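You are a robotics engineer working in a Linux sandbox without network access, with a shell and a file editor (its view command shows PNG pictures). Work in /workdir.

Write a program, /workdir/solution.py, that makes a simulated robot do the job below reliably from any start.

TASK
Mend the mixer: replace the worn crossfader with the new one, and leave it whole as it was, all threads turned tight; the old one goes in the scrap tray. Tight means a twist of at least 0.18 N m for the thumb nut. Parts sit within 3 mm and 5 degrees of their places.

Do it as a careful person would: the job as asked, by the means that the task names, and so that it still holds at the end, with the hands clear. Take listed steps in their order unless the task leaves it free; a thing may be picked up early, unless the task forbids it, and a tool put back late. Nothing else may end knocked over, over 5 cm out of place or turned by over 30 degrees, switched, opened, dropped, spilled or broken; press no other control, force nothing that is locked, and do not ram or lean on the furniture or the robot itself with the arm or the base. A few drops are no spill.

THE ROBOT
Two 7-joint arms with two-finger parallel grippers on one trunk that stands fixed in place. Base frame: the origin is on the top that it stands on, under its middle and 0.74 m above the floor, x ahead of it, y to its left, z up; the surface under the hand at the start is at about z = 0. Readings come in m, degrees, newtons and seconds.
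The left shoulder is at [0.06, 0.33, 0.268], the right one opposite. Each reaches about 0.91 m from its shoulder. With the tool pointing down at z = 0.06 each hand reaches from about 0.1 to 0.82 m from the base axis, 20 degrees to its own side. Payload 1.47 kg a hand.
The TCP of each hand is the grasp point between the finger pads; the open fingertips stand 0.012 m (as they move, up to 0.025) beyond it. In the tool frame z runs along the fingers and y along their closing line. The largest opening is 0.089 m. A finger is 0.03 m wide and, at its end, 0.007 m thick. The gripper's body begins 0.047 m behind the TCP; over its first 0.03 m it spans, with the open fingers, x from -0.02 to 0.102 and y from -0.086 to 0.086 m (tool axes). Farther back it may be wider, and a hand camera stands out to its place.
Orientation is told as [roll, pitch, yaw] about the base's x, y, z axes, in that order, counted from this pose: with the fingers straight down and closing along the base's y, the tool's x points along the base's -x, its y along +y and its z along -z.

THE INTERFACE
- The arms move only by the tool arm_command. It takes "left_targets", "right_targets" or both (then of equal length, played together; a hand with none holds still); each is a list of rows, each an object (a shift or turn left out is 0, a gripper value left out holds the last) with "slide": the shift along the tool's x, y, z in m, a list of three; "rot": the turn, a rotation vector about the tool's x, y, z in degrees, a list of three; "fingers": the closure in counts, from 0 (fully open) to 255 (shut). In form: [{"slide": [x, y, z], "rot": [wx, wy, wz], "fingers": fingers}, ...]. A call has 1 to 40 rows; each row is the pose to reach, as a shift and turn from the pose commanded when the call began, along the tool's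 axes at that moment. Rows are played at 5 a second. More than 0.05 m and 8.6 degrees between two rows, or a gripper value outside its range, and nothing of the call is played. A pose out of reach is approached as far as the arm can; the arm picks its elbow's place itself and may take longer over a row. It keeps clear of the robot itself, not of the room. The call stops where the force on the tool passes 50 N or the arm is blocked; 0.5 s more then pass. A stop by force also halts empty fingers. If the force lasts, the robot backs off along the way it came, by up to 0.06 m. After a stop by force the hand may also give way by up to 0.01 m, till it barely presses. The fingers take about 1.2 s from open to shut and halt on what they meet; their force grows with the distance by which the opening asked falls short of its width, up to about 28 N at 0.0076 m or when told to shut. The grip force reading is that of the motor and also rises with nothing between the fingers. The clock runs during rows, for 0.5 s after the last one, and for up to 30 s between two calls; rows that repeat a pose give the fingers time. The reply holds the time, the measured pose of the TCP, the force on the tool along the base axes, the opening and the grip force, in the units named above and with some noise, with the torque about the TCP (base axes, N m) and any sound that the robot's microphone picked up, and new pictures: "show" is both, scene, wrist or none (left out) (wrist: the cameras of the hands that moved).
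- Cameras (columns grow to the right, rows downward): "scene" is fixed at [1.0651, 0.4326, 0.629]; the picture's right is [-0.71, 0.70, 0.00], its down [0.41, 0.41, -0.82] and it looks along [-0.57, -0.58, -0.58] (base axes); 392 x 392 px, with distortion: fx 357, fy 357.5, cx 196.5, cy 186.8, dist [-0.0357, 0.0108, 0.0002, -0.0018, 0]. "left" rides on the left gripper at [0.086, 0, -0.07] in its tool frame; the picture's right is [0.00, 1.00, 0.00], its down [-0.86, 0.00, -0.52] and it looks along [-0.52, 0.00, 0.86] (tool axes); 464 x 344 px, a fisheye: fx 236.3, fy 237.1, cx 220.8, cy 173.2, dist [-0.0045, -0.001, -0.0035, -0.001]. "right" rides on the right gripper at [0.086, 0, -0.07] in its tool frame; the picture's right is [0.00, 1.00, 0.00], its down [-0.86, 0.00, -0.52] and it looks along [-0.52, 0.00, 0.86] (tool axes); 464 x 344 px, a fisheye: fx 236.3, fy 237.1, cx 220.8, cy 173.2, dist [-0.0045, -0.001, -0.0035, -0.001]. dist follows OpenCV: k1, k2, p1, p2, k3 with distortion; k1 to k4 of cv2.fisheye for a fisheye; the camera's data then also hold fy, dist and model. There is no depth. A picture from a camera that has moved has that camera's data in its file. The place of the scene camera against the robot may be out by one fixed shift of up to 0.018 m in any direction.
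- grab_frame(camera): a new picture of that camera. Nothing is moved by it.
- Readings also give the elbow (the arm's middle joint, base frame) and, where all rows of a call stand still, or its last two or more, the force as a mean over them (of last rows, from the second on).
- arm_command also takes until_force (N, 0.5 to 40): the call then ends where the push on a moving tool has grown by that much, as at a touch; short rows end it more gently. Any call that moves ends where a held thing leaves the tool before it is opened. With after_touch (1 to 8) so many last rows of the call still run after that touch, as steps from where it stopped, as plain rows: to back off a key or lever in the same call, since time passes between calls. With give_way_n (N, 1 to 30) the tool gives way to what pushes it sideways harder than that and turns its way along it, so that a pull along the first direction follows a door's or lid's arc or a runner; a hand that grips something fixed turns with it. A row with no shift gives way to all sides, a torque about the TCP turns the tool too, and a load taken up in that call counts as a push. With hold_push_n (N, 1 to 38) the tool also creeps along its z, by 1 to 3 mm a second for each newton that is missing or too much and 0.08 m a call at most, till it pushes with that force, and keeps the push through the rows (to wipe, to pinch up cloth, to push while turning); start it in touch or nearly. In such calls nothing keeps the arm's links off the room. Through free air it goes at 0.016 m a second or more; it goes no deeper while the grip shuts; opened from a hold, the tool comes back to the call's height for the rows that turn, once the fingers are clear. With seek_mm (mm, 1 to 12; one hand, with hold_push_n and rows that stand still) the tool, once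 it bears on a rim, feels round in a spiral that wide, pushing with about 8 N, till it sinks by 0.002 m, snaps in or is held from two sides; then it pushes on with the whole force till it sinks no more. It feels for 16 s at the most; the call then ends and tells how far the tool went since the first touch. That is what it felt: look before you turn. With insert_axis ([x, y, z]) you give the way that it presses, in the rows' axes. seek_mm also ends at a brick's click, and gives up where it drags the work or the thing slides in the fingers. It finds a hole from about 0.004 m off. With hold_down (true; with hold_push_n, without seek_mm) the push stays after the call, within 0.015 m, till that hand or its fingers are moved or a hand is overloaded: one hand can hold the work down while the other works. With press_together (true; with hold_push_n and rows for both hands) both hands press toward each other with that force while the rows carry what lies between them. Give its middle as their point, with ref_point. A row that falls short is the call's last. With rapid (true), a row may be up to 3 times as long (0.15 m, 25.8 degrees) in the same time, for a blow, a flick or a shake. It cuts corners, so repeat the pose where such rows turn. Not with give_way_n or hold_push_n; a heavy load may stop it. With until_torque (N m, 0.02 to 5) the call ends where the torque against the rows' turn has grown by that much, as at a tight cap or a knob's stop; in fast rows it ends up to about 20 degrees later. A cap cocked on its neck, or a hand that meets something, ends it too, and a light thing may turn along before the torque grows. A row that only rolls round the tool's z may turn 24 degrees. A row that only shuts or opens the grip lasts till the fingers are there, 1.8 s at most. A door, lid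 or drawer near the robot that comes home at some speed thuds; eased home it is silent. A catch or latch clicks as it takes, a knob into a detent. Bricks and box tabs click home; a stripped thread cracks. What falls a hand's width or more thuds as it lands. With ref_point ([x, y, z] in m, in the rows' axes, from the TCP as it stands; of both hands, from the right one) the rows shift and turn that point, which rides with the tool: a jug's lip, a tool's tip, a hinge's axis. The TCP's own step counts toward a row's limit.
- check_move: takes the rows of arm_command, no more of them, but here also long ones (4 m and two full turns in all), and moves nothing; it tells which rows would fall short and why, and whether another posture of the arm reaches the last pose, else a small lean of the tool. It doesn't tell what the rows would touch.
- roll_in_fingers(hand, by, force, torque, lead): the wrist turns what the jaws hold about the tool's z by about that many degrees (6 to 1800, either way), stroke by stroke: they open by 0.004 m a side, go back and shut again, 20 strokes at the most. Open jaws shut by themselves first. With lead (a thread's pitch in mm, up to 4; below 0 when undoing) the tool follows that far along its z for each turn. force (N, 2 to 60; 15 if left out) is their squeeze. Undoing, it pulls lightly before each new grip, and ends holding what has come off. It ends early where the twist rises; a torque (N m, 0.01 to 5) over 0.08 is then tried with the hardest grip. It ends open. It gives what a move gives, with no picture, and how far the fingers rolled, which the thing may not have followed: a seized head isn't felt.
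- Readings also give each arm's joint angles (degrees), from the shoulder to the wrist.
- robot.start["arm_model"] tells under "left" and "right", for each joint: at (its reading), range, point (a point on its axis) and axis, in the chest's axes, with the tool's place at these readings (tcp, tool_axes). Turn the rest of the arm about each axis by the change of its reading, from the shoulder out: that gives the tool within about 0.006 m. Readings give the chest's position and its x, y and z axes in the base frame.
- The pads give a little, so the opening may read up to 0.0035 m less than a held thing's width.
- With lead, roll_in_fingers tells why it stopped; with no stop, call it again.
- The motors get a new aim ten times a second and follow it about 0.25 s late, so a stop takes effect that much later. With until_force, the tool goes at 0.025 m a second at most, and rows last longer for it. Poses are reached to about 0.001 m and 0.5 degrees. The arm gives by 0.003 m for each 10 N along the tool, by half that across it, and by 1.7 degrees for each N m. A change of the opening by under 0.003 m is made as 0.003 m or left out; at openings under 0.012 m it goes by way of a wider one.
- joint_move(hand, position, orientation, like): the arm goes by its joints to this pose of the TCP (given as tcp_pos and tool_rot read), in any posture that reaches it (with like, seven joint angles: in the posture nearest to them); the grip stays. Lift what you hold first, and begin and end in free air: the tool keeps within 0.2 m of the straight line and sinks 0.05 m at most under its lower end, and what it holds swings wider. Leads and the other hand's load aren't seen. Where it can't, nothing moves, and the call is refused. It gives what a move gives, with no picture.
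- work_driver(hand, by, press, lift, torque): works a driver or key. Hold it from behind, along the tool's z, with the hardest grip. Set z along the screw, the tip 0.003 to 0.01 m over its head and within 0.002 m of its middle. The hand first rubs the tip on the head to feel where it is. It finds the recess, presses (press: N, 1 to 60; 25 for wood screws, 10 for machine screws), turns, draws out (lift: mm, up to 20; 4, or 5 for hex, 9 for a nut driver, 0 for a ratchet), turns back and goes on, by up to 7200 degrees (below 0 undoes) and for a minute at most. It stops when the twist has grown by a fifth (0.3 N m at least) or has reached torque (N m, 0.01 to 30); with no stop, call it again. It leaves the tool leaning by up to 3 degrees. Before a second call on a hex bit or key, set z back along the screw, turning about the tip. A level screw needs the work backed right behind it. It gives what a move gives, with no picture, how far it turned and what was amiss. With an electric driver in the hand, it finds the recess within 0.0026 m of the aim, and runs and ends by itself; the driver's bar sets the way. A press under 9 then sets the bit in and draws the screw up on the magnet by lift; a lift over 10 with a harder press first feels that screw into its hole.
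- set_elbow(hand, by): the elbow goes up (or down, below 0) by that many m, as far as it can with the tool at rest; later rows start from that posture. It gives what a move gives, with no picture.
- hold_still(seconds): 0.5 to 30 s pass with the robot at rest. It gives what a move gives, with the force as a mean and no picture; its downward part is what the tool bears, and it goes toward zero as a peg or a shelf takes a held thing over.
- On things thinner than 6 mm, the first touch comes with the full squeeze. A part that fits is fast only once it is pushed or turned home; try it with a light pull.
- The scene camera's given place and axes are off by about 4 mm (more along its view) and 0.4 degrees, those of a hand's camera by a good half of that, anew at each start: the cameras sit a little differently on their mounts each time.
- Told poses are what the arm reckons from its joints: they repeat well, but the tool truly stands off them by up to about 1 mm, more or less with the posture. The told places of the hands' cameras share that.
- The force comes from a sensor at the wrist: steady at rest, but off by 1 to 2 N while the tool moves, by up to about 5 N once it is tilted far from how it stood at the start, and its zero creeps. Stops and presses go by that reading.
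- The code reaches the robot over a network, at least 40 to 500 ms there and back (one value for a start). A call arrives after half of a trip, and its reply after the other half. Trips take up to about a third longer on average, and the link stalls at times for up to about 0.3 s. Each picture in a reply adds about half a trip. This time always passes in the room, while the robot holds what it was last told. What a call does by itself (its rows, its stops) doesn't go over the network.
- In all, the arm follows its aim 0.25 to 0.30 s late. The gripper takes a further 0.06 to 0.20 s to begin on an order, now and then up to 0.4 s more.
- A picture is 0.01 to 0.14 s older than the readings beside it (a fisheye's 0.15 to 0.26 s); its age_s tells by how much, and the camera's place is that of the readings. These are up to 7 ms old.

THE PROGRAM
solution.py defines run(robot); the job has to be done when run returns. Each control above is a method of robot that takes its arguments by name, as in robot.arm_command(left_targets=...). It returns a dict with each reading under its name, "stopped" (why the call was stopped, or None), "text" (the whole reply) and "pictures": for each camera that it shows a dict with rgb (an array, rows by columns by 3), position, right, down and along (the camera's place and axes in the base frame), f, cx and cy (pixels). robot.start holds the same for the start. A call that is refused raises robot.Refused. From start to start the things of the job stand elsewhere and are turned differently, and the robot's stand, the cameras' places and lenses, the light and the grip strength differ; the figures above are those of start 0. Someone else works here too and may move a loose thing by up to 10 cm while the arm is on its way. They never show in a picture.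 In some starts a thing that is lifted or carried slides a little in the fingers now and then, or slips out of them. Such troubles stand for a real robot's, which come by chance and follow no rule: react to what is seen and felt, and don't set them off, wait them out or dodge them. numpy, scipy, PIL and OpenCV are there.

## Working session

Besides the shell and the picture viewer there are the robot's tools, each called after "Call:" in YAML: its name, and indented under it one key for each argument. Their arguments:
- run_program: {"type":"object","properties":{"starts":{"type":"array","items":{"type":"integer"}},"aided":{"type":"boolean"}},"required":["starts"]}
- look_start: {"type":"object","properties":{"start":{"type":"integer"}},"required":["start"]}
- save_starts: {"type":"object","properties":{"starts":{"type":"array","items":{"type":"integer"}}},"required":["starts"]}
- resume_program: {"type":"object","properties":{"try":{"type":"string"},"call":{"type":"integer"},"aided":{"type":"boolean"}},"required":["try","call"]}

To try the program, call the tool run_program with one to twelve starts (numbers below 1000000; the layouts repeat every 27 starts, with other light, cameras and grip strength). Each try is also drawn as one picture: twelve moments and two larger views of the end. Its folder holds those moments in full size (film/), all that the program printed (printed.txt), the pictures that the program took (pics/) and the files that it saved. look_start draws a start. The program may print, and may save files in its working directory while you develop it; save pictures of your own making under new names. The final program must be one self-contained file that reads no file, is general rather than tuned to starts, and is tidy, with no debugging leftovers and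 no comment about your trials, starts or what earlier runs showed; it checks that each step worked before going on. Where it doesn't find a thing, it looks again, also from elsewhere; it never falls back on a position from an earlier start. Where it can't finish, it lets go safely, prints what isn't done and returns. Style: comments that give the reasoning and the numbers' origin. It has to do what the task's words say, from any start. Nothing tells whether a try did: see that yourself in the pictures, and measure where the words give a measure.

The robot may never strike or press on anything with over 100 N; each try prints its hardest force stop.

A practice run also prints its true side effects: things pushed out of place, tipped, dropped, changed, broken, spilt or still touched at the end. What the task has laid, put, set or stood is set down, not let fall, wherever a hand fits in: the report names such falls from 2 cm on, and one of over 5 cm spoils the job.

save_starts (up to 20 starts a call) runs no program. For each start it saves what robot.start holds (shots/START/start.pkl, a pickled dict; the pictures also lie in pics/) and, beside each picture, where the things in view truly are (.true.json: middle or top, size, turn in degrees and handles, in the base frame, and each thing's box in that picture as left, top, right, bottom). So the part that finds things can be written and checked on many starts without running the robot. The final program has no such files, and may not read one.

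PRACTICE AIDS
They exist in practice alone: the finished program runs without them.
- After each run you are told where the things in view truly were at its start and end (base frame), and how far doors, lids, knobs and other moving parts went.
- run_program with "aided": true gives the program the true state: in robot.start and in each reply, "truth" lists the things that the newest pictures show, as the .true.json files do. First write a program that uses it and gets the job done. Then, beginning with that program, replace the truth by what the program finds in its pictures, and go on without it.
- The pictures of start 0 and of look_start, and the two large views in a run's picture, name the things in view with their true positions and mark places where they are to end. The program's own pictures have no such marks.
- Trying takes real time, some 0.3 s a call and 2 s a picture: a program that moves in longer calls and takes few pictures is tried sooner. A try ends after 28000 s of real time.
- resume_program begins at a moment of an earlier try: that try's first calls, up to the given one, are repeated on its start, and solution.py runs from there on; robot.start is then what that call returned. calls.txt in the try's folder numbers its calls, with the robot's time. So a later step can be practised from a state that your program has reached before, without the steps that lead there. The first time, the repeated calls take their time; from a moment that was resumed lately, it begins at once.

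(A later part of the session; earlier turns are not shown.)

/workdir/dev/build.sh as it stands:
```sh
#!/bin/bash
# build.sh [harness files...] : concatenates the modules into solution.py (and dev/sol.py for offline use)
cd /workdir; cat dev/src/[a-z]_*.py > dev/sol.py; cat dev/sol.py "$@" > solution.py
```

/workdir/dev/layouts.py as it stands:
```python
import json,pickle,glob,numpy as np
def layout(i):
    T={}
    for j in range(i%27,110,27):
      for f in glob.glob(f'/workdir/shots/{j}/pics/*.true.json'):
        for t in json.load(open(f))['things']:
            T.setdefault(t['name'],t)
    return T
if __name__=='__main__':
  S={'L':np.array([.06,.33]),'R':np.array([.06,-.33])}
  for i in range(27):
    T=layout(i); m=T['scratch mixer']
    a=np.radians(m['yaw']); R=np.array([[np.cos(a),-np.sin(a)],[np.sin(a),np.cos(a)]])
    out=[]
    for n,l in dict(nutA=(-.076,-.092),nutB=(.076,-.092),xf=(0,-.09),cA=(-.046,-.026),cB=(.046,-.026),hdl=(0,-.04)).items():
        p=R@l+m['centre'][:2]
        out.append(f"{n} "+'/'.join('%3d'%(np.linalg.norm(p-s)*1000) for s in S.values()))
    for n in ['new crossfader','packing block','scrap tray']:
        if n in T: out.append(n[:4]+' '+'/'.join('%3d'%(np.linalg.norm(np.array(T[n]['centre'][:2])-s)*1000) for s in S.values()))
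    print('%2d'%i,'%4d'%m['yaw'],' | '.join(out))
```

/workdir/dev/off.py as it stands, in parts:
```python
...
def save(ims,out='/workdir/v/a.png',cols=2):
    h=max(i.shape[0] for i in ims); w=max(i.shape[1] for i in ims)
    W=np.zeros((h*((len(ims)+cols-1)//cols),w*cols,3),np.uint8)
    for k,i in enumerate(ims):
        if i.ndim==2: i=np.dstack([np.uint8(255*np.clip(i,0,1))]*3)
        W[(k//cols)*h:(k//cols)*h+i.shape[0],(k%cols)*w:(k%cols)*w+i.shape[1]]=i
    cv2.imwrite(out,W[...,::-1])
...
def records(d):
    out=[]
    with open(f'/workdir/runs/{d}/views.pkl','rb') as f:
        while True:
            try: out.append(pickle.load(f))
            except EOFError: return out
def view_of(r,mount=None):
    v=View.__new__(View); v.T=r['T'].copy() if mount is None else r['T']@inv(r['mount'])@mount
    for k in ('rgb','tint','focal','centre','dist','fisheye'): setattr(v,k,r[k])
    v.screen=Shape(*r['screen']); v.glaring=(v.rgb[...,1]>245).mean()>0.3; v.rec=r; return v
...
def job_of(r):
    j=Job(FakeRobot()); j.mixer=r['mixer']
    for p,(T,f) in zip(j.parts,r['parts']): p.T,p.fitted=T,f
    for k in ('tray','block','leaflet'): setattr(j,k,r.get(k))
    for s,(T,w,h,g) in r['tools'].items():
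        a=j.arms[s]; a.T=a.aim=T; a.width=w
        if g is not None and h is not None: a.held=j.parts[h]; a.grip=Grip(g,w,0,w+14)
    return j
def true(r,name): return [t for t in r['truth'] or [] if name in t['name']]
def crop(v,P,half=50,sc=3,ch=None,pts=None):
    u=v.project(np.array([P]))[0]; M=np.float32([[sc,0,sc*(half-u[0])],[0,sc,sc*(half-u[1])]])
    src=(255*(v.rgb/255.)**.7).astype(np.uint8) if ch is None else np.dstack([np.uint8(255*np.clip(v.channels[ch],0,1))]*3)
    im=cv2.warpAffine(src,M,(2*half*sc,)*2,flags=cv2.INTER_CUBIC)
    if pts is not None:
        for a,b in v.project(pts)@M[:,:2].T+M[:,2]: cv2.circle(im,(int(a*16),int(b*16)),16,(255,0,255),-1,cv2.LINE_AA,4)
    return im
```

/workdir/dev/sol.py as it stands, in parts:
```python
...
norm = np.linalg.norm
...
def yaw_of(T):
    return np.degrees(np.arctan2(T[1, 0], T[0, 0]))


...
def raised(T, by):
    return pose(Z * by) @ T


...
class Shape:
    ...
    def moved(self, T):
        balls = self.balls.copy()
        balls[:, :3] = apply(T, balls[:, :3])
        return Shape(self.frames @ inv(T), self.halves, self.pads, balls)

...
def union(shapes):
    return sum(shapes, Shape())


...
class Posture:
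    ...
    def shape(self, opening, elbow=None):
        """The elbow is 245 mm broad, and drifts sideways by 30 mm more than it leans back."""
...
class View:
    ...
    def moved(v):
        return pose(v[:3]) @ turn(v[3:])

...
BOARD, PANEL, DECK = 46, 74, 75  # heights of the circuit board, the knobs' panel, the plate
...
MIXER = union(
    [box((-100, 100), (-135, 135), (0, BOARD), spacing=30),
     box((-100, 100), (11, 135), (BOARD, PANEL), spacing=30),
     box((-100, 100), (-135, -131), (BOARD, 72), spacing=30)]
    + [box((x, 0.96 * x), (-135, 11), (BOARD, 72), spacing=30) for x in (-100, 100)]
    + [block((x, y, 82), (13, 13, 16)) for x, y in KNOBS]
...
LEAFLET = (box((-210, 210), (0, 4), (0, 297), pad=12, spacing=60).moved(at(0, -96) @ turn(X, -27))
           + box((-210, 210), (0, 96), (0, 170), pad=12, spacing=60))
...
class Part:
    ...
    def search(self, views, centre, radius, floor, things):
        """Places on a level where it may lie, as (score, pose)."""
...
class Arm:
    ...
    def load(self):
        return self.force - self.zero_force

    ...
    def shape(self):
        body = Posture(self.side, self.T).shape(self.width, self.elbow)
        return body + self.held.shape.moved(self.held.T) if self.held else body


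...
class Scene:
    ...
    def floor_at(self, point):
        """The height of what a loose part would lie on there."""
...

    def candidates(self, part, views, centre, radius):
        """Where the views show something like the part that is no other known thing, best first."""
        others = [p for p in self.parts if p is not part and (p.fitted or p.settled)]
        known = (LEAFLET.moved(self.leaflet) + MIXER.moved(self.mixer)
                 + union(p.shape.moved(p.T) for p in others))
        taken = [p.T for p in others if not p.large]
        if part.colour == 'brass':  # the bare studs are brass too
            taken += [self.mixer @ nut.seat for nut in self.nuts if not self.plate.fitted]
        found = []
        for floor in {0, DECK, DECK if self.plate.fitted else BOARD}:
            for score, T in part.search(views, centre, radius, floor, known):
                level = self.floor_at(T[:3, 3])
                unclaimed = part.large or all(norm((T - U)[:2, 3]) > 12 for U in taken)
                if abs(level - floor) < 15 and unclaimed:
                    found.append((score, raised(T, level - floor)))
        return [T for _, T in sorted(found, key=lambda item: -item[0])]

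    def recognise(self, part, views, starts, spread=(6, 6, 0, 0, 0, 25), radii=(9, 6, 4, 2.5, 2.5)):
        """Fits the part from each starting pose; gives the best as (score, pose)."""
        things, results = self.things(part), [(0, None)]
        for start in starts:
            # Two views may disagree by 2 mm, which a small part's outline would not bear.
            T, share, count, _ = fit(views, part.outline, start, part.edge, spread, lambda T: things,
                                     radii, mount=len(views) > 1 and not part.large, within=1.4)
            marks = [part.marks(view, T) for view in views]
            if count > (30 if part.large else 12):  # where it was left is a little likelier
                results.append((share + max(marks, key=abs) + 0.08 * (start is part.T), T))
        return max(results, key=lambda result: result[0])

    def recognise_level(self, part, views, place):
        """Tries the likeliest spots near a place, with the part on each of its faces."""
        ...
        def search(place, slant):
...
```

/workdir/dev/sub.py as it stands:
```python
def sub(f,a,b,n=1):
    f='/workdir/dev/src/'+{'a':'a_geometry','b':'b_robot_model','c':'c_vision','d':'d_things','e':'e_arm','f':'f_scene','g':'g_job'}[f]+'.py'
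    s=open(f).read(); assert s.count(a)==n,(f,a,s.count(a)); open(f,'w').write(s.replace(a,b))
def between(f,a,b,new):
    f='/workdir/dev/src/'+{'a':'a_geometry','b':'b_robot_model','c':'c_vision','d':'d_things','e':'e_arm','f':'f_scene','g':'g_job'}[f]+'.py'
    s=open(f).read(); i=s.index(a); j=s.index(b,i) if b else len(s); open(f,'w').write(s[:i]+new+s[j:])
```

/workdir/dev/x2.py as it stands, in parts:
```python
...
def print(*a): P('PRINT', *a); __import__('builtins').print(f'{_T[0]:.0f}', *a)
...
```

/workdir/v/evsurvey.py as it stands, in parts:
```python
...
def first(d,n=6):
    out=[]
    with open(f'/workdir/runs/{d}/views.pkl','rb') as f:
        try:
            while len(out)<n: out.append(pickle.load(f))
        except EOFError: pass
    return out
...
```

```bash
cd /workdir && cat dev/off.py dev/sub.py dev/harness.py dev/x2.py dev/x4.py | cut -c1-200; cat dev/src/d_things.py
```

```text
import sys,pickle,glob,json,time; sys.path.insert(0,'/workdir/dev')
from sol import *
from layouts import layout
def save(ims,out='/workdir/v/a.png',cols=2):
    h=max(i.shape[0] for i in ims); w=max(i.shape[1] for i in ims)
    W=np.zeros((h*((len(ims)+cols-1)//cols),w*cols,3),np.uint8)
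    for k,i in enumerate(ims):
        if i.ndim==2: i=np.dstack([np.uint8(255*np.clip(i,0,1))]*3)
        W[(k//cols)*h:(k//cols)*h+i.shape[0],(k%cols)*w:(k%cols)*w+i.shape[1]]=i
    cv2.imwrite(out,W[...,::-1])
def logs(run): return {e['tag']:e for e in pickle.load(open(f'/workdir/runs/{run}_start0/log.pkl','rb'))}
def tool(r,h): return pose(np.multiply(r[h+'_tcp_pos'],1000),Rotation.from_euler('xyz',r[h+'_tool_rot'],degrees=True).as_matrix())@DOWN
def screen(r): return union(Posture(h,tool(r,h)).shape(r[h+"_gripper_width"]*1000,np.multiply(r[h+"_elbow"],1000)) for h in SHOULDER)
def start_views(s):
    st=pickle.load(open(f'/workdir/shots/{s}/start.pkl','rb'))
    return st,[View(p,np.eye(4),table_tint(p['rgb']),screen(st)) for p in st['pictures'].values()]
def tpose(t): return at(*np.multiply(t['centre'][:2],1000),0,t['yaw'])
def big(v,sc=2,g=.7): return cv2.resize((255*(v.rgb/255.)**g).astype(np.uint8),None,fx=sc,fy=sc,interpolation=cv2.INTER_CUBIC)
def dots(im,v,P,sc=2,col=(255,0,255),r=18):
    for u,w in v.project(np.array(P)):
        if abs(u)<2000 and abs(w)<2000: cv2.circle(im,(int((u+.5)*sc*16-8),int((w+.5)*sc*16-8)),r,col,-1,cv2.LINE_AA,4)
    return im
STARTS=sorted(int(d.split('/')[-1]) for d in glob.glob('/workdir/shots/*'))
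def wrap(a,m=360): return (a+m/2)%m-m/2
def records(d):
    out=[]
    with open(f'/workdir/runs/{d}/views.pkl','rb') as f:
        while True:
            try: out.append(pickle.load(f))
            except EOFError: return out
def view_of(r,mount=None):
    v=View.__new__(View); v.T=r['T'].copy() if mount is None else r['T']@inv(r['mount'])@mount
    for k in ('rgb','tint','focal','centre','dist','fisheye'): setattr(v,k,r[k])
    v.screen=Shape(*r['screen']); v.glaring=(v.rgb[...,1]>245).mean()>0.3; v.rec=r; return v
class FakeRobot:
    class Refused(Exception): pass
    def __init__(s): s.start=pickle.load(open('/workdir/shots/0/start.pkl','rb'))
def job_of(r):
    j=Job(FakeRobot()); j.mixer=r['mixer']
    for p,(T,f) in zip(j.parts,r['parts']): p.T,p.fitted=T,f
    for k in ('tray','block','leaflet'): setattr(j,k,r.get(k))
    for s,(T,w,h,g) in r['tools'].items():
        a=j.arms[s]; a.T=a.aim=T; a.width=w
        if g is not None and h is not None: a.held=j.parts[h]; a.grip=Grip(g,w,0,w+14)
    return j
def true(r,name): return [t for t in r['truth'] or [] if name in t['name']]
def crop(v,P,half=50,sc=3,ch=None,pts=None):
    u=v.project(np.array([P]))[0]; M=np.float32([[sc,0,sc*(half-u[0])],[0,sc,sc*(half-u[1])]])
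    src=(255*(v.rgb/255.)**.7).astype(np.uint8) if ch is None else np.dstack([np.uint8(255*np.clip(v.channels[ch],0,1))]*3)
    im=cv2.warpAffine(src,M,(2*half*sc,)*2,flags=cv2.INTER_CUBIC)
    if pts is not None:
        for a,b in v.project(pts)@M[:,:2].T+M[:,2]: cv2.circle(im,(int(a*16),int(b*16)),16,(255,0,255),-1,cv2.LINE_AA,4)
    return im
def sub(f,a,b,n=1):
    f='/workdir/dev/src/'+{'a':'a_geometry','b':'b_robot_model','c':'c_vision','d':'d_things','e':'e_arm','f':'f_scene','g':'g_job'}[f]+'.py'
    s=open(f).read(); assert s.count(a)==n,(f,a,s.count(a)); open(f,'w').write(s.replace(a,b))
def between(f,a,b,new):
    f='/workdir/dev/src/'+{'a':'a_geometry','b':'b_robot_model','c':'c_vision','d':'d_things','e':'e_arm','f':'f_scene','g':'g_job'}[f]+'.py'
    s=open(f).read(); i=s.index(a); j=s.index(b,i) if b else len(s); open(f,'w').write(s[:i]+new+s[j:])


# ======================================================================== dev harness
import pickle as _pk, time as _time, traceback as _tb
_LOG = open('log.txt', 'a', buffering=1); _T = [0.0]; _TRUTH = {}; _VIEWS = []
def P(*a): _LOG.write(' '.join(map(str, (f'{_T[0]:4.0f}', *a))) + '\n')
def _f(v, n=1): return '(' + ' '.join(f'{x:.{n}f}' for x in np.ravel(v)) + ')'
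def _p(T): return 'None' if T is None else _f(T[:3, 3]) + f' yaw {yaw_of(T):.1f} up {_f(T[2, :3], 2)}'
def _truth(names=None):
    for t in _TRUTH.get('last') or []:
        if names is None or any(n in t['name'] for n in names):
            P('      TRUE', t['name'], _f(np.multiply(t.get('centre', t.get('top')), 1000), 0), t['yaw'], t.get('tilt'))
class _Proxy:
    def __init__(s, r): s._r = r; s.start = r.start; s.Refused = r.Refused; _TRUTH['last'] = r.start.get('truth'); s.n = 0
    def __getattr__(s, name):
        fn = getattr(s._r, name)
        def call(**kw):
            s.n += 1
            try: o = fn(**kw)
            except s.Refused as e: P('REFUSED', name, e); raise
            _T[0] = o.get('time', _T[0])
            if o.get('truth'): _TRUTH['last'] = o['truth']
            if name == 'grab_frame': P(f'    #{s.n} picture', kw['camera']); return o
            h = kw.get('hand') or ('left' if 'left_targets' in kw else 'right')
            opts = {k: (v if not isinstance(v, list) else '') for k, v in kw.items() if not k.endswith('targets') and k != 'hand'}
            ex = [(k, v) for k, v in o.items() if k not in ('stopped', 'text', 'time', 'truth', 'pictures', 'taken', 'arm_model') and not k.startswith(('left', 'right', 'chest', 'stopped'))]
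            st = (o['stopped'] or '').replace('the force on the tool changed by as much as was asked', 'TOUCH').replace('stopped in ', '').replace(f' ({h} hand)', '')
            if h + '_tcp_pos' in o:
                P(f'    #{s.n}', h[0], name if name != 'arm_command' else f'{len(kw[h + "_targets"])}r', _f(np.multiply(o[h + '_tcp_pos'], 1000)), _f(o[h + '_tool_rot'], 0), 'F' + _f(o[h + '_wrist_for
                  'Tz %.2f' % o[h + '_ft_torque'][2], 'w%.1f' % (1000 * o[h + '_gripper_width']), 'j7 %.0f' % o[h + '_joint angles'][6], 'J1=%.0f' % o[h + '_joint angles'][0] if abs(o[h + '_joint angl
            else: P(name, o['text'])
            return o
        return call
def _show(x):
    if isinstance(x, Arm): return x.side
    if isinstance(x, Part): return x.name
    if isinstance(x, np.ndarray): return _p(x) if x.shape == (4, 4) else _f(x)
    if isinstance(x, Grip): return f'grip(w{x.width:.0f} {_f(x.tool[:3, 3])} z{_f(x.tool[:3, 2], 2)})'
    if isinstance(x, (list, tuple)): return '[' + ', '.join(map(_show, x[:5])) + ']'
    if isinstance(x, float): return f'{x:.2f}'
    if isinstance(x, View): return f'view{getattr(x, "n", "")}'
    return str(x)[:40] if isinstance(x, (int, str, bool, type(None), np.generic)) else type(x).__name__
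def _trace(cls, name, after=None, enter=True):
    fn = getattr(cls, name, None)
    if fn is None: return
    def wrapped(self, *a, **k):
        if enter: P('>', name, *map(_show, a))
        try: r = fn(self, *a, **k)
        except Exception as e: P('!', name, type(e).__name__, e); raise
        if after: after(self, a, r)
        return r
    setattr(cls, name, wrapped)
_view0 = Scene.view
def _view(self, camera, picture=None):
    v = _view0(self, camera, picture); v.n = len(_VIEWS)
    _VIEWS.append(dict(cam=camera, t=_T[0], T=v.T.copy(), mount=self.arms[camera].mount if camera in self.arms else np.eye(4), rgb=v.rgb, tint=v.tint, focal=v.focal, centre=v.centre, dist=v.dist, fish
                       screen=(v.screen.frames, v.screen.halves, v.screen.pads), truth=_TRUTH.get('last'), mixer=self.mixer, tray=self.tray, block=self.block, leaflet=self.leaflet, parts=[(p.T, p.fitt
                       tools={s: (a.T, a.width, a.held and self.parts.index(a.held), a.grip and a.grip.tool) for s, a in self.arms.items()}))
    _pk.dump(_VIEWS[-1], open('views.pkl', 'ab')); P('      view', v.n, camera)
    return v
Scene.view = _view
_sweep0 = sweep
def sweep(*a, **k):
    r = _sweep0(*a, **k); P('      sweep', a[1][0][0], *[f'{s:.2f} {_f(T[:3, 3], 0)} {yaw_of(T):.0f};' for s, T in r[:2]]); return r
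_trace(Scene, 'fit_mixer', lambda s, a, r: (P('      mixer', _p(r[0])[:-20], f'share {r[1]:.2f} n {r[2]}', _f(r[3][:3, 3]) + _f(rotvec(r[3]), 2) if r[3][0, 3] else ''), _truth(['mixer'])), enter=False
for _n in ('survey', 'calibrate', 'locate_mixer', 'overview'): _trace(Scene, _n)
_trace(Scene, 'find_things', lambda s, a, r: _truth(['new', 'tray', 'block', 'leaflet', 'mixer']))
_workable0 = Scene.workable
def _workable(self, *a, **k):
    if _time.process_time() > 1800: raise RuntimeError('cpu guard')
    return _workable0(self, *a, **k)
Scene.workable = _workable
_parking0 = Job.parking
def _parking(self, arm, grip, part, T, *a, **k):
    t = _time.process_time(); r = _parking0(self, arm, grip, part, T, *a, **k)
    P('      parking', arm.side, part.name, _show(grip), _p(r), f'cpu {_time.process_time() - t:.1f}'); return r
Job.parking = _parking
for _n in ('put_aside','scrap','push_on','screw_on','pull_off','unscrew','hold_down','fetch','park','hand_over','offer','start_nut','grasp_nut','recover','find','locate_tray','set_down','finish'): _tr
_trace(Job, 'grasp', lambda s, a, r: P('      grasped', _show(r)))
_trace(Job, 'recognise', lambda s, a, r: (P('      recognise', a[0].name, len(a[2]), 'starts', f'{r[0]:.2f}', _p(r[1])), _truth([a[0].name])), enter=False)
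_trace(Job, 'check_hold', lambda s, a, r: P('      hold', _show(a[0].grip)))
_run = run
def print(*a): P('PRINT', *a); __import__('builtins').print(f'{_T[0]:.0f}', *a)
def run(robot):
    t0 = _time.time()
    try: _run(_Proxy(robot))
    except Exception: P(_tb.format_exc()); print(_tb.format_exc()[-300:])
    P('END real', _time.time() - t0, 'cpu', _time.process_time())


# ---- fault injection: lets the held part fall somewhere along a carry
_travel0 = Scene.travel
_DROPS = {'n': 0, 'rng': None}
def _travel(self, arm, goal, opening=None):
    if _DROPS['rng'] is None:
        _DROPS['rng'] = np.random.default_rng(int(abs(self.robot.start['left_tcp_pos'][0]) * 1e4))
    rng = _DROPS['rng']
    if arm.held and _DROPS['n'] < 3 and apart(arm.aim, goal) > 60 and rng.random() < (0.06 if arm.held is self.plate else 0.2):
        path = self.route(arm, goal)
        if path:
            _DROPS['n'] += 1
            arm.play(path[:rng.integers(1, len(path))])
            print('INJECT drop', arm.held.name, arm.held.T[:3, 3].round())
            arm.play([min(arm.grip.width + 12, OPEN)]); arm.play([arm.aim] * 2); arm.play([SHUT])
    return _travel0(self, arm, goal, opening)
Scene.travel = _travel


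# ------------------------------------------------------------------------ the things
# Sizes were measured in calibrated pictures. The mixer's frame has its origin on the table
# under its middle; x runs along the crossfader and y towards the knobs.

KNOBS = [(x, y) for x in (-62, 62) for y in (39.4, 70.3, 101.2)]
STUDS = [(-76, -92), (76, -92)]
CHANNELS = [(-46, -26), (46, -26)]
SOCKET = (0, -90)
BOARD, PANEL, DECK = 46, 74, 75  # heights of the circuit board, the knobs' panel, the plate
PLATE_SEAT = at(0, -62, DECK - 1.5)

# The faders' levers are 2 mm thin, but are drawn as thick as a finger so that none can be overlooked.
MIXER = union(
    [box((-100, 100), (-135, 135), (0, BOARD), spacing=30),
     box((-100, 100), (11, 135), (BOARD, PANEL), spacing=30),
     box((-100, 100), (-135, -131), (BOARD, 72), spacing=30)]
    + [box((x, 0.96 * x), (-135, 11), (BOARD, 72), spacing=30) for x in (-100, 100)]
    + [block((x, y, 82), (13, 13, 16)) for x, y in KNOBS]
    + [block((x, y, 59), (15, 17, 26)) + block((x, y, 77), (5, 5, 11)) for x, y in STUDS]
    + [block((x, y, 57), (15.5, 64, 23)) + block((x, y, 78), (7, 8, 18)) for x, y in CHANNELS]
    + [block((x, SOCKET[1], 53), (6, 26, 14)) for x in (-40, 40)])

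PLATE_EDGES = np.vstack(
    [edges(corners(0, 0, 200, 146), 1.5), edges(corners(0, -28, 52, 4)[::-1], 1.5, 4)]
    + [edges(corners(x, y + 62, 4, 52)[::-1], 1.5, 4) for x, y in CHANNELS])
KNOB_EDGES = np.vstack([edges(circle(x, y, 6.3, 8), 90) for x, y in KNOBS])
CLOSED_EDGES = np.vstack([KNOB_EDGES, PLATE_EDGES + np.r_[PLATE_SEAT[:3, 3], 0, 0, 0]])
INSIDE_EDGES = np.vstack([KNOB_EDGES] + [edges(circle(x, y, 8.4, 6, 30), 72, 4) for x, y in STUDS]
                         + [edges(corners(x, y, 15.5, 64), 68.5, 4) for x, y in CHANNELS])
WALL_EDGES = np.vstack([edges([(-95, 5), (95, 5), (95, -131), (-95, -131)], 72, skip=[0]),
                        edges([(-100, 5), (-100, -135), (100, -135), (100, 5)], 72, skip=[3]),
                        edges([(-94, 11), (94, 11)], PANEL, skip=[1])])


def open_edges(view, T):
    """Of the case's rims only those show well that have a dark face in view below them."""
    towards = unit(apply(inv(T), view.T[:3, 3]) - WALL_EDGES[:, :3])
    facing = (towards * np.cross(WALL_EDGES[:, 3:], Z)).sum(1) > 0.1
    return np.vstack([INSIDE_EDGES, WALL_EDGES[facing]])


PANEL_PATTERN = [('plain', 75, patch((-90, 90), (20, 125), 22), 1.5),
                 ('light', 75, patch((-90, 90), (20, 125), 22), -2.5),
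                 ('light', 90, np.array(KNOBS), 0.6),
                 ('light', 75, border(224, 294, 30), -1),
                 ('table', 40, border(290, 360, 40), 1.5)]
CLOSED_PATTERN = PANEL_PATTERN + [
    ('plain', 75, patch((-92, 92), (-127, 3), 20), 1.5),
    ('light', 75, patch((-92, 92), (-127, 3), 20), 2.5),
    ('brass', 85, np.vstack([circle(x, y, 7, 4) for x, y in STUDS]), 1)]
OPEN_PATTERN = PANEL_PATTERN + [
    ('light', 70, np.array(list(product((-46, 46), range(-52, 1, 13)))), 1),
    ('brass', 70, np.array(STUDS), 0.5),
    ('plain', 46, patch((-60, 60), (-110, -60), 20), -1),
    ('light', 70, border(194, 264, 25), -1.5)]

TRAY = union([box((-75, 75), (-55, 55), (0, 4), spacing=30)]
             + [box((x, x), (-55, 55), (0, 28), pad=3, spacing=30) for x in (-73, 73)]
             + [box((-75, 75), (y, y), (0, 28), pad=3, spacing=30) for y in (-53, 53)])
TRAY_FLOOR = 4
TRAY_PATTERN = [('red', 30, border(140, 100, 14), 2), ('red', 30, border(110, 70, 18), 1),
                ('red', 30, border(168, 128, 16), -2)]
BLOCK = box((-50, 50), (-25, 25), (0, 12), pad=2, spacing=30)
BLOCK_PATTERN = [('brown', 14, patch((-44, 44), (-19, 19), 11), 3),
                 ('brown', 14, border(118, 68, 14), -2), ('table', 0, border(140, 90, 20), 1)]
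# The leaflet is a sheet of 420 x 297 that leans back by 27 degrees on a prop.
LEAFLET = (box((-210, 210), (0, 4), (0, 297), pad=12, spacing=60).moved(at(0, -96) @ turn(X, -27))
           + box((-210, 210), (0, 96), (0, 170), pad=12, spacing=60))
LEAFLET_PATTERN = [('table', 0, patch((-200, 200), (-112, -112), 25), 1),
                   ('table', 0, patch((-200, 200), (-150, -150), 25), 0.5)]
for height in (10, 70, 130, 190, 250):
    sheet = (height * 0.51 - 96,) * 2
    LEAFLET_PATTERN += [('paper', height, patch((-200, 200), sheet, 25), 0.5),
                        ('table', height, patch((-200, 200), sheet, 40), -0.3),
                        ('paper', height, patch((-228, 228), sheet, 456), -0.3)]


TABLE = box((-1000, 2000), (-1500, 1500), (-200, 0), spacing=3000)
TILTS = (0, 8, -8, 16, -16, 24, -24, 32, -32)


class Grip:
    """A way to hold a part: the tool's pose in the part's frame, and the width it reads."""

    def __init__(self, tool, width, tilt, opening, plan=None):
        self.tool, self.width, self.tilt, self.opening = tool, width, tilt, min(opening, OPEN)
        self.plan = plan or self  # the grip as it was meant, which all choices go by

    def swung(self, by):
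        """The part's axes once the hand has tilted by that much more."""
        return pose(axes=(tool_axes(0, self.tilt + by) @ inv(self.tool))[:3, :3])


class Part:
    """Something to take off or put on. Its frame lies in the middle of its main body.

    half: half that body's size. inset: how far above its bottom the fingers end.
    entry: how far above its seat it first meets what it fits on.
    """
    rests, leans = [np.eye(4)], []  # how it can be set down, and how else it may come to lie
    yaws = (0, 180)  # the turns that leave it the same
    distance = 150  # for a close look
    sure, enough = 0.65, 0.55  # scores from which no other pose need be tried, and one is believed
    large = False
    rounding = 0  # how much smaller its outline looks than its box

    def __init__(self, name, colour, seat):
        self.name, self.colour, self.seat = name, colour, seat
        self.edge = 'dark' if colour == 'black' else colour
        self.T, self.fitted = None, True
        self.settled = False  # it was set down, or seen closely, at T

    @property
    def toppled(self):
        """Does it lie so that no grip from above can put it on its seat?"""
        return self.T[2, 2] < 0.7

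    def span(self, axis):
        """The width and the middle that the fingers find along one of its axes."""
        return 2 * np.abs(axis) @ self.half, np.zeros(3)

    def rest_of(self, T):
        return max(self.rests, key=lambda rest: rest[2, :3] @ T[2, :3])

    def likeliest(self, T):
        """Of the poses that look just like T, the one with the same side up and ahead as before."""
        before = self.T[:3, :3] * [[1], [1], [3]]
        return max((T @ turn(Z, yaw) for yaw in self.yaws), key=lambda U: np.sum(U[:3, :3] * before))

    def lying(self, x, y, floor, yaw, rest):
        return at(x, y, floor - self.shape.moved(rest).bottom(), yaw) @ rest

    def advance(self, rest):
        """Tilted, the 30 mm wide finger dips a corner; moved on by this, it covers more."""
        return 12

    def grip(self, rest, yaw, tilt, shift=None):
        """With a shift, for cramped places, the fingers open less and stand that far aside."""
        axes, lean = tool_axes(yaw, tilt), np.sin(np.radians(tilt))
        width, middle = self.span((inv(rest) @ axes)[:3, 1])
        low = self.inset - np.abs(rest[2, :3]) @ self.half + 15 * abs(lean)
        aside = shift or self.advance(rest) * lean
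        tip = apply(rest, middle) + Z * low + aside * tool_axes(yaw)[:3, 0]
        return Grip(inv(rest) @ backed(pose(tip) @ axes, tip_length(width)), width, tilt,
                    width + (14 if shift is None else 8))

    def grip_yaws(self, T):
        return 0, 90, 180, 270

    def grips(self, T, shifts=(None,)):
        """A tilted finger's raised corner would miss the part, so it is never shifted over it."""
        tilts = TILTS if None in shifts else TILTS + (37, -37)  # at 40 the hand meets the table
        return [self.grip(self.rest_of(T), yaw, tilt, shift)
                for yaw, tilt, shift in product(self.grip_yaws(T), tilts, shifts)
                if tilt * (shift or 0) >= -80]

    def vertices(self, T):
        return np.array(list(product((-1, 1), repeat=3))) * (self.half - self.rounding)

    def outline(self, view, T):
        vertices = self.vertices(T)
        uv = view.project(apply(T, vertices)).astype(np.float32)
        return edges(vertices[cv2.convexHull(uv, clockwise=True, returnPoints=False)[:, 0]], step=2.5)

    def search(self, views, centre, radius, floor, things):
        """Places on a level where it may lie, as (score, pose)."""
        if self.large:
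            step, yaws = max(2, radius / 100), np.arange(0, 360, 8)
            least, found = 0.25, sweep(views, self.pattern, centre, radius, step, yaws, floor, things, 5)
        else:
            least, found = 0.5, islands(views, self.edge, centre, radius, floor, things, 6)
        return [(score, T) for score, T in found if score > least]

    def marks(self, view, T):
        """How well the marks that tell its ends apart agree with a pose."""
        return 0


class Cap(Part):
    half, inset, entry, rounding, sure = np.array([11, 7, 8.5]), 2.5, 9, 0.6, 0.9
    shape = block((0, 0, 0), 2 * half, spacing=8)
    rests = [turn(X, a) for a in (0, 90, 180, 270)] + [turn(Y, a) for a in (90, 270)]

    def advance(self, rest):
        """Held by the finger's middle, it has the least way to fall once it is swung upright."""
        return 12 * (rest[2, 2] > 0.7)

    def marks(self, view, T):
        """A white line runs along its top."""
        line, *sides = (apply(T, [(x, y, 8.5) for x in range(-7, 8, 2)]) for y in (0, -3.5, 3.5))
        if T[:3, 2] @ unit(view.T[:3, 3] - T[:3, 3]) < 0.25 or not view.sees(line).all():
            return 0
        brighter = view.read('shade', line) - np.maximum(*(view.read('shade', side) for side in sides))
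        return np.clip(np.median(brighter) - 0.15, -0.15, 0.3)


class Nut(Part):
    """A twelve-sided disc, 10 mm thick, on a collar."""
    half, inset, entry, sure = np.array([12.4, 12.4, 7.5]), 2.5, 8, 0.85
    shape = block((0, 0, 2.5), (24.8, 24.8, 10), spacing=9) + block((0, 0, -5), (14.4, 14.4, 5))
    rests = [turn(X, a) for a in (0, 90, 180, 270)]
    leans = [turn(X, 38), turn(X, -38)]  # on the rims of both disc and collar
    climb, thread = 0.8 / 360, 6 * 360  # per degree; the stud holds six turns
    undone = 0  # degrees from tight

    def tool_at(self, grip, yaw, more=0):
        """The tool's pose on the nut as it stands on its thread, or when undone by more."""
        return raised(self.T, max(self.undone + more, 0) * self.climb) @ turn(Z, yaw) @ grip.tool

    def advance(self, rest):
        return 13 * (abs(rest[2, 2]) > 0.7)  # on its edge it is tall enough

    def grip_yaws(self, T):
        return range(0, 360, 30 if abs(T[2, 2]) > 0.7 else 90)

    def span(self, axis):
        return (15 if abs(axis[2]) > 0.7 else 24.8), np.zeros(3)

    def vertices(self, T):
        """Lying flat, only the disc's upper face is lit well enough to be seen."""
        rings = [(12.5, 7.5), (12.5, -2.5), (7.2, -7.5)]
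        if abs(T[2, 2]) > 0.9:
            rings = [rings[int(T[2, 2] < 0)]]
        return np.array([(x, y, z) for radius, z in rings for x, y in circle(0, 0, radius, 24)])

    def marks(self, view, T):
        """Its hole is dark, and the collar sets that off from the middle of the outline."""
        facing = T[:3, 2] @ unit(view.T[:3, 3] - T[:3, 3])
        if abs(facing) < 0.3:
            return 0.1
        end = 7.5 * np.sign(facing)
        hole, rim = (view.read('shade', apply(T, np.c_[circle(0, 0, radius), np.full(12, end)]))
                     for radius in (0.6, 3.6))
        return np.clip(0.3 * (np.sort(rim)[1] - hole.mean()), -0.15, 0.3)


class Plate(Part):
    half, inset, entry = np.array([100, 73, 1.5]), 10.5, 15
    shape = block((0, 0, 0), 2 * half, spacing=20) + box((-5, 5), (10, 60), (1.5, 25))
    yaws, distance, large = (0,), 230, True
    pattern = [('plain', 3, patch((-92, 92), (-65, 65), 22), 2),
               ('light', 3, patch((-92, 92), (-65, 65), 22), 1),
               ('plain', 3, border(222, 168, 20), -2),
               ('light', 15, patch((0, 0), (15, 55), 10), -0.7)]

    def span(self, axis):
        return 10, np.array([0, 24, 0])  # the handle's end nearest to the plate's middle

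    def grip_yaws(self, T):
        return 90, 270

    def outline(self, view, T):
        return PLATE_EDGES


class Fader(Part):
    half, inset, entry = np.array([38, 9, 11]), 5, 16
    shape = union([block((0, 0, 0), 2 * half, spacing=10), box((-4, 4), (-3.5, 3.5), (11, 29.5))]
                  + [block((x, 0, -14.25), (4, 4, 6.5)) for x in (-22, 22)])
    rests = [turn(X, 90), np.eye(4), turn(X, 270)]
    distance, large, sure, enough = 180, True, 0.95, 0.75
    toppled = False  # the hands can turn it over between them

    def span(self, axis):
        if abs(axis[2]) > 0.7:  # from between its pins to the lever's tip
            return 40.5, Z * 9.25
        return super().span(axis)

    def grip(self, rest, yaw, tilt, shift=None):
        grip = super().grip(rest, yaw, tilt, shift)
        if grip.width == 40.5:  # the fingers go deeper, for the thin lever, and keep between the pins
            grip = super().grip(rest, yaw, tilt, shift and 0)
            grip.tool = inv(rest) @ raised(rest @ grip.tool, -3)
        return grip

    @property
    def pattern(self):
        return [(self.colour, 14, patch((-32, 32), (-5, 5), 8), 2),
                (self.colour, 14, border(98, 50, 12), -1.5)]

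    def marks(self, view, T):
        """The grey lever stands on one side, two brass pins on the other."""
        lever = view.read('plain', apply(T, [(x, 0, z) for x in (-2, 0, 2) for z in (19, 22, 25, 28)]))
        pins = view.read('brass', apply(T, [(x, 0, z) for x in (-22, 22) for z in (-14, -16)]))
        return 0.3 * (lever.mean() + pins.mean())
```

View /workdir/runs/043_start306/pics/685_left.png

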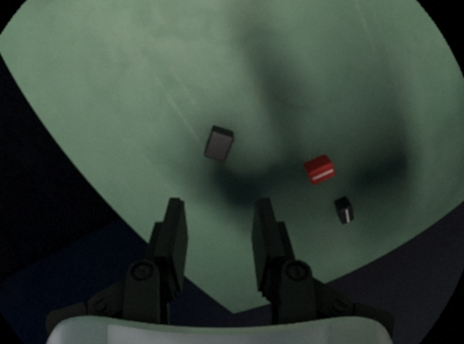

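```bash
cd /workdir && cat > /tmp/e.py <<'EOF'
import sys; sys.path.insert(0,'/workdir/dev')
from sub import *
between('f', "    def candidates(self, part, views, centre, radius):", "    def recognise(self", '''    def claimed(self, part, T):
        """Is another thing known to stand at T, one that could be taken for this part?"""
        taken = [p.T for p in self.parts if p is not part and (p.fitted or p.settled) and not p.large]
        if part.colour == 'brass':  # the bare studs are brass too
            taken += [self.mixer @ nut.seat for nut in self.nuts if not self.plate.fitted]
        return not part.large and any(norm((T - U)[:2, 3]) < 12 for U in taken)

    def candidates(self, part, views, centre, radius):
        """Where the views show something like the part that is no other known thing, best first."""
        others = [p for p in self.parts if p is not part and (p.fitted or p.settled)]
        known = (LEAFLET.moved(self.leaflet) + MIXER.moved(self.mixer)
                 + union(p.shape.moved(p.T) for p in others))
        found = []
        for floor in {0, DECK, DECK if self.plate.fitted else BOARD}:
            for score, T in part.search(views, centre, radius, floor, known):
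                level = self.floor_at(T[:3, 3])
                if abs(level - floor) < 15 and not self.claimed(part, T):
                    found.append((score, raised(T, level - floor)))
        return [T for _, T in sorted(found, key=lambda item: -item[0])]

''')
sub('f', '''            if count > (30 if part.large else 12):  # where it was left is a little likelier
                results.append((share + max(marks, key=abs) + 0.08 * (start is part.T), T))
''', '''            if count > (30 if part.large else 12) and not self.claimed(part, T):
                likelier = 0.08 * (start is part.T)  # to lie where it was left
                results.append((share + max(marks, key=abs) + likelier, T))
''')
EOF
python3 /tmp/e.py && dev/build.sh && cat > /tmp/t.py <<'EOF'
import sys; sys.path.insert(0,'/workdir/dev')
from off import *
R=records('043_start306')
for ids in ([42],[42,43],[44],[45],[45,46],[47],[47,48]):
    r=R[ids[0]]; j=job_of(r)
    for p in j.parts: p.settled=not p.fitted
    p=j.caps[2]; p.settled=False
    if ids==[42]: print([(q.name,q.T[:3,3].round()) for q in j.caps])
    vs=[view_of(R[i]) for i in ids]
    s,T=j.recognise_level(p,vs,np.array([725,450,8.]))
    print(ids,round(s,2),None if T is None else (T[:3,3].round(1),round(yaw_of(T)),T[2,:3].round(2), T[:3,2].round(2)))
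ims=[crop(view_of(R[i]),P,30,5) for i,P in ((42,(731,411,7)),(43,(731,411,7)),(44,(730,460,7)),(45,(730,460,8)))]
save(ims,cols=4)
EOF
python3 /tmp/t.py
```

```text
[('crossfader cap', array([670., 471.,   8.])), ('channel fader cap', array([658., 531.,   8.])), ('channel fader cap', array([729., 460.,  11.]))]
[42] 0.84 (array([730.2, 411. ,   7. ]), 41, array([0., 1., 0.]), array([ 0.66, -0.75,  0.  ]))
[42, 43] 0.89 (array([731.5, 410.8,   7. ]), 41, array([0., 1., 0.]), array([ 0.66, -0.75,  0.  ]))
[44] 0.89 (array([730.3, 459.2,   7. ]), -20, array([-0.,  1.,  0.]), array([-0.34, -0.94,  0.  ]))
[45] 0.84 (array([729.8, 457.7,   8.5]), 39, array([-0.,  0., -1.]), array([ 0., -0., -1.]))
[45, 46] 0.84 (array([731. , 457.4,   8.5]), 39, array([ 0.,  0., -1.]), array([ 0., -0., -1.]))
[47] 0.87 (array([729.4, 460.2,   8.5]), 40, array([ 0.,  0., -1.]), array([ 0., -0., -1.]))
[47, 48] 0.86 (array([729.3, 460.6,   8.5]), 40, array([ 0.,  0., -1.]), array([ 0., -0., -1.]))
```

View /workdir/v/a.png

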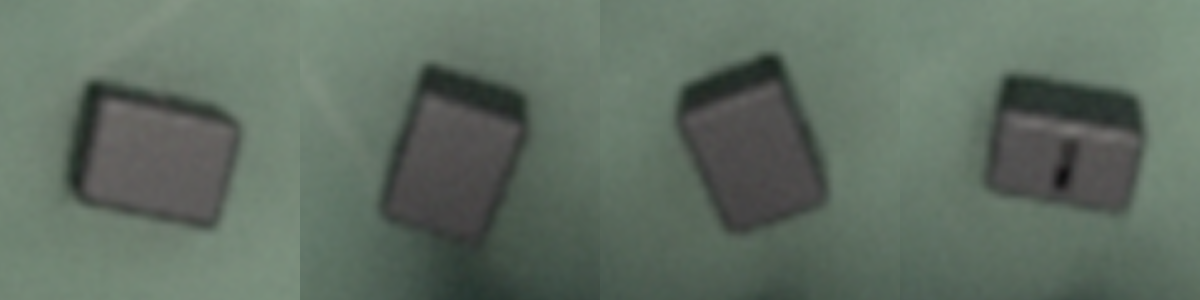

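```bash
cd /workdir && cat > /tmp/e.py <<'EOF'
import sys; sys.path.insert(0,'/workdir/dev')
from sub import *
sub('f', '''                likelier = 0.08 * (start is part.T)  # to lie where it was left
''', '''                # It is likelier to lie as it was left; a cap on its side may look the same both ways.
                likelier = 0.08 * (start is part.T) + 0.01 * T[:3, 2] @ part.T[:3, 2]
''')
EOF
python3 /tmp/e.py && dev/build.sh && python3 /tmp/t.py && awk 'length>105' solution.py | wc -l; ls shots | tr '\n' ' '; ls runs | grep -E "start(17|44|71|98|125|206)$"
```

```text
[('crossfader cap', array([670., 471.,   8.])), ('channel fader cap', array([658., 531.,   8.])), ('channel fader cap', array([729., 460.,  11.]))]
[42] 0.85 (array([730.2, 411. ,   7. ]), 41, array([-0., -1., -0.]), array([-0.66,  0.75, -0.  ]))
[42, 43] 0.9 (array([731.5, 410.8,   7. ]), 41, array([ 0., -1., -0.]), array([-0.66,  0.75, -0.  ]))
[44] 0.9 (array([730.3, 459.2,   7. ]), -20, array([-0.,  1.,  0.]), array([-0.34, -0.94,  0.  ]))
[45] 0.83 (array([729.8, 457.7,   8.5]), 39, array([-0.,  0., -1.]), array([ 0., -0., -1.]))
[45, 46] 0.83 (array([731. , 457.4,   8.5]), 39, array([ 0.,  0., -1.]), array([ 0., -0., -1.]))
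[47] 0.86 (array([729.4, 460.2,   8.5]), 40, array([ 0.,  0., -1.]), array([ 0., -0., -1.]))
[47, 48] 0.85 (array([729.3, 460.6,   8.5]), 40, array([ 0.,  0., -1.]), array([ 0., -0., -1.]))
1
0 1 10 11 12 13 14 15 16 17 18 19 2 20 21 22 23 24 25 26 27 3 38 4 44 5 52 6 7 71 79 8 9 98 011_start17
028_start44
029_start44
030_start44
031_start206
041_start17
```

Call:
look_start:
  start: 44

```text
time: 0.0
left_tcp_pos: [0.3681, 0.2807, 0.3689]
left_tool_rot: [0.0, 0.0, 0.1]
left_wrist_force: [0.0, 0.0, 0.0]
left_ft_torque: [0.01, 0.0, 0.0]
left_gripper_width: 0.0887
left_finger_force: 0.1
left_joint angles: [33.9, -33.4, -17.0, 122.4, -9.3, 89.8, -160.3]
left_elbow: [-0.0311, 0.4091, 0.5401]
right_tcp_pos: [0.3861, -0.067, 0.2955]
right_tool_rot: [-0.1, -0.1, 0.2]
right_wrist_force: [-0.2, -0.1, 0.1]
right_ft_torque: [0.03, -0.04, 0.0]
right_gripper_width: 0.0887
right_finger_force: 0.1
right_joint angles: [38.9, -11.6, 0.1, 118.1, -0.1, 73.5, -141.2]
right_elbow: [0.0541, -0.3352, 0.5659]
chest position: [-0.0002, 0.0001, 0.268]
chest axes: [[1.0, 0.0004, 0.0], [-0.0004, 1.0, 0.0], [0.0, 0.0, 1.0]]
pictures: runs/044_start44/pics/000_scene.png, runs/044_start44/pics/000_right.png, runs/044_start44/pics/000_left.png
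```

View /workdir/runs/044_start44/pics/000_scene.png

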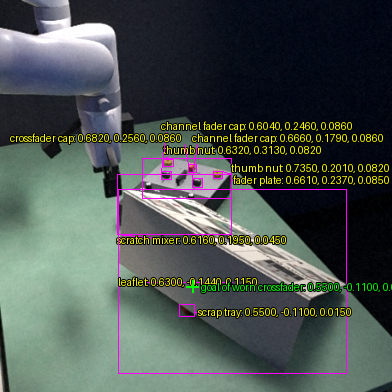

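```bash
cd /workdir && awk 'length>105 {print FILENAME": "FNR": "$0}' dev/src/*.py; python3 - <<'EOF'
import cv2, numpy as np, json
ims=[]
for s in (17,44,71,98):
    row=[cv2.resize(cv2.imread(f'shots/{s}/pics/000_{c}.png'),(400,330)) for c in ('scene','left','right')]
    ims.append(np.hstack(row))
cv2.imwrite('v/a.png',np.vstack(ims))
for s in (17,44,71,98):
    d=json.load(open(f'shots/{s}/pics/000_scene.true.json'))
    d=d if isinstance(d,list) else d.get('things',d)
    print(s,[(t['name'],np.round(t.get('centre',t.get('top')),3).tolist(),t['yaw'],t.get('tilt')) for t in d if any(k in t['name'] for k in ('leaf','tray','new','mixer','block'))])
EOF
```

```text
dev/src/g_job.py: 515:         handy = {(arm, grip.tilt) for arm, grip in self.choices(nut, nut.T) if abs(grip.tilt) <= steepest}
17 [('scratch mixer', [0.616, 0.195, 0.045], 133.0, 0), ('leaflet', [0.63, -0.144, 0.115], -59.0, 93), ('scrap tray', [0.55, -0.11, 0.015], 90.0, 0)]
44 [('scratch mixer', [0.616, 0.195, 0.045], 133.0, 0), ('leaflet', [0.63, -0.144, 0.115], -59.0, 93), ('scrap tray', [0.55, -0.11, 0.015], 90.0, 0)]
71 [('scratch mixer', [0.616, 0.195, 0.045], 133.0, 0), ('leaflet', [0.63, -0.144, 0.115], -59.0, 93), ('scrap tray', [0.55, -0.11, 0.015], 90.0, 0)]
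98 [('scratch mixer', [0.616, 0.195, 0.045], 133.0, 0), ('leaflet', [0.63, -0.144, 0.115], -59.0, 93), ('scrap tray', [0.55, -0.11, 0.015], 90.0, 0), ('packing block', [0.7, -0.09, 0.007], 90.0, 0)]
```

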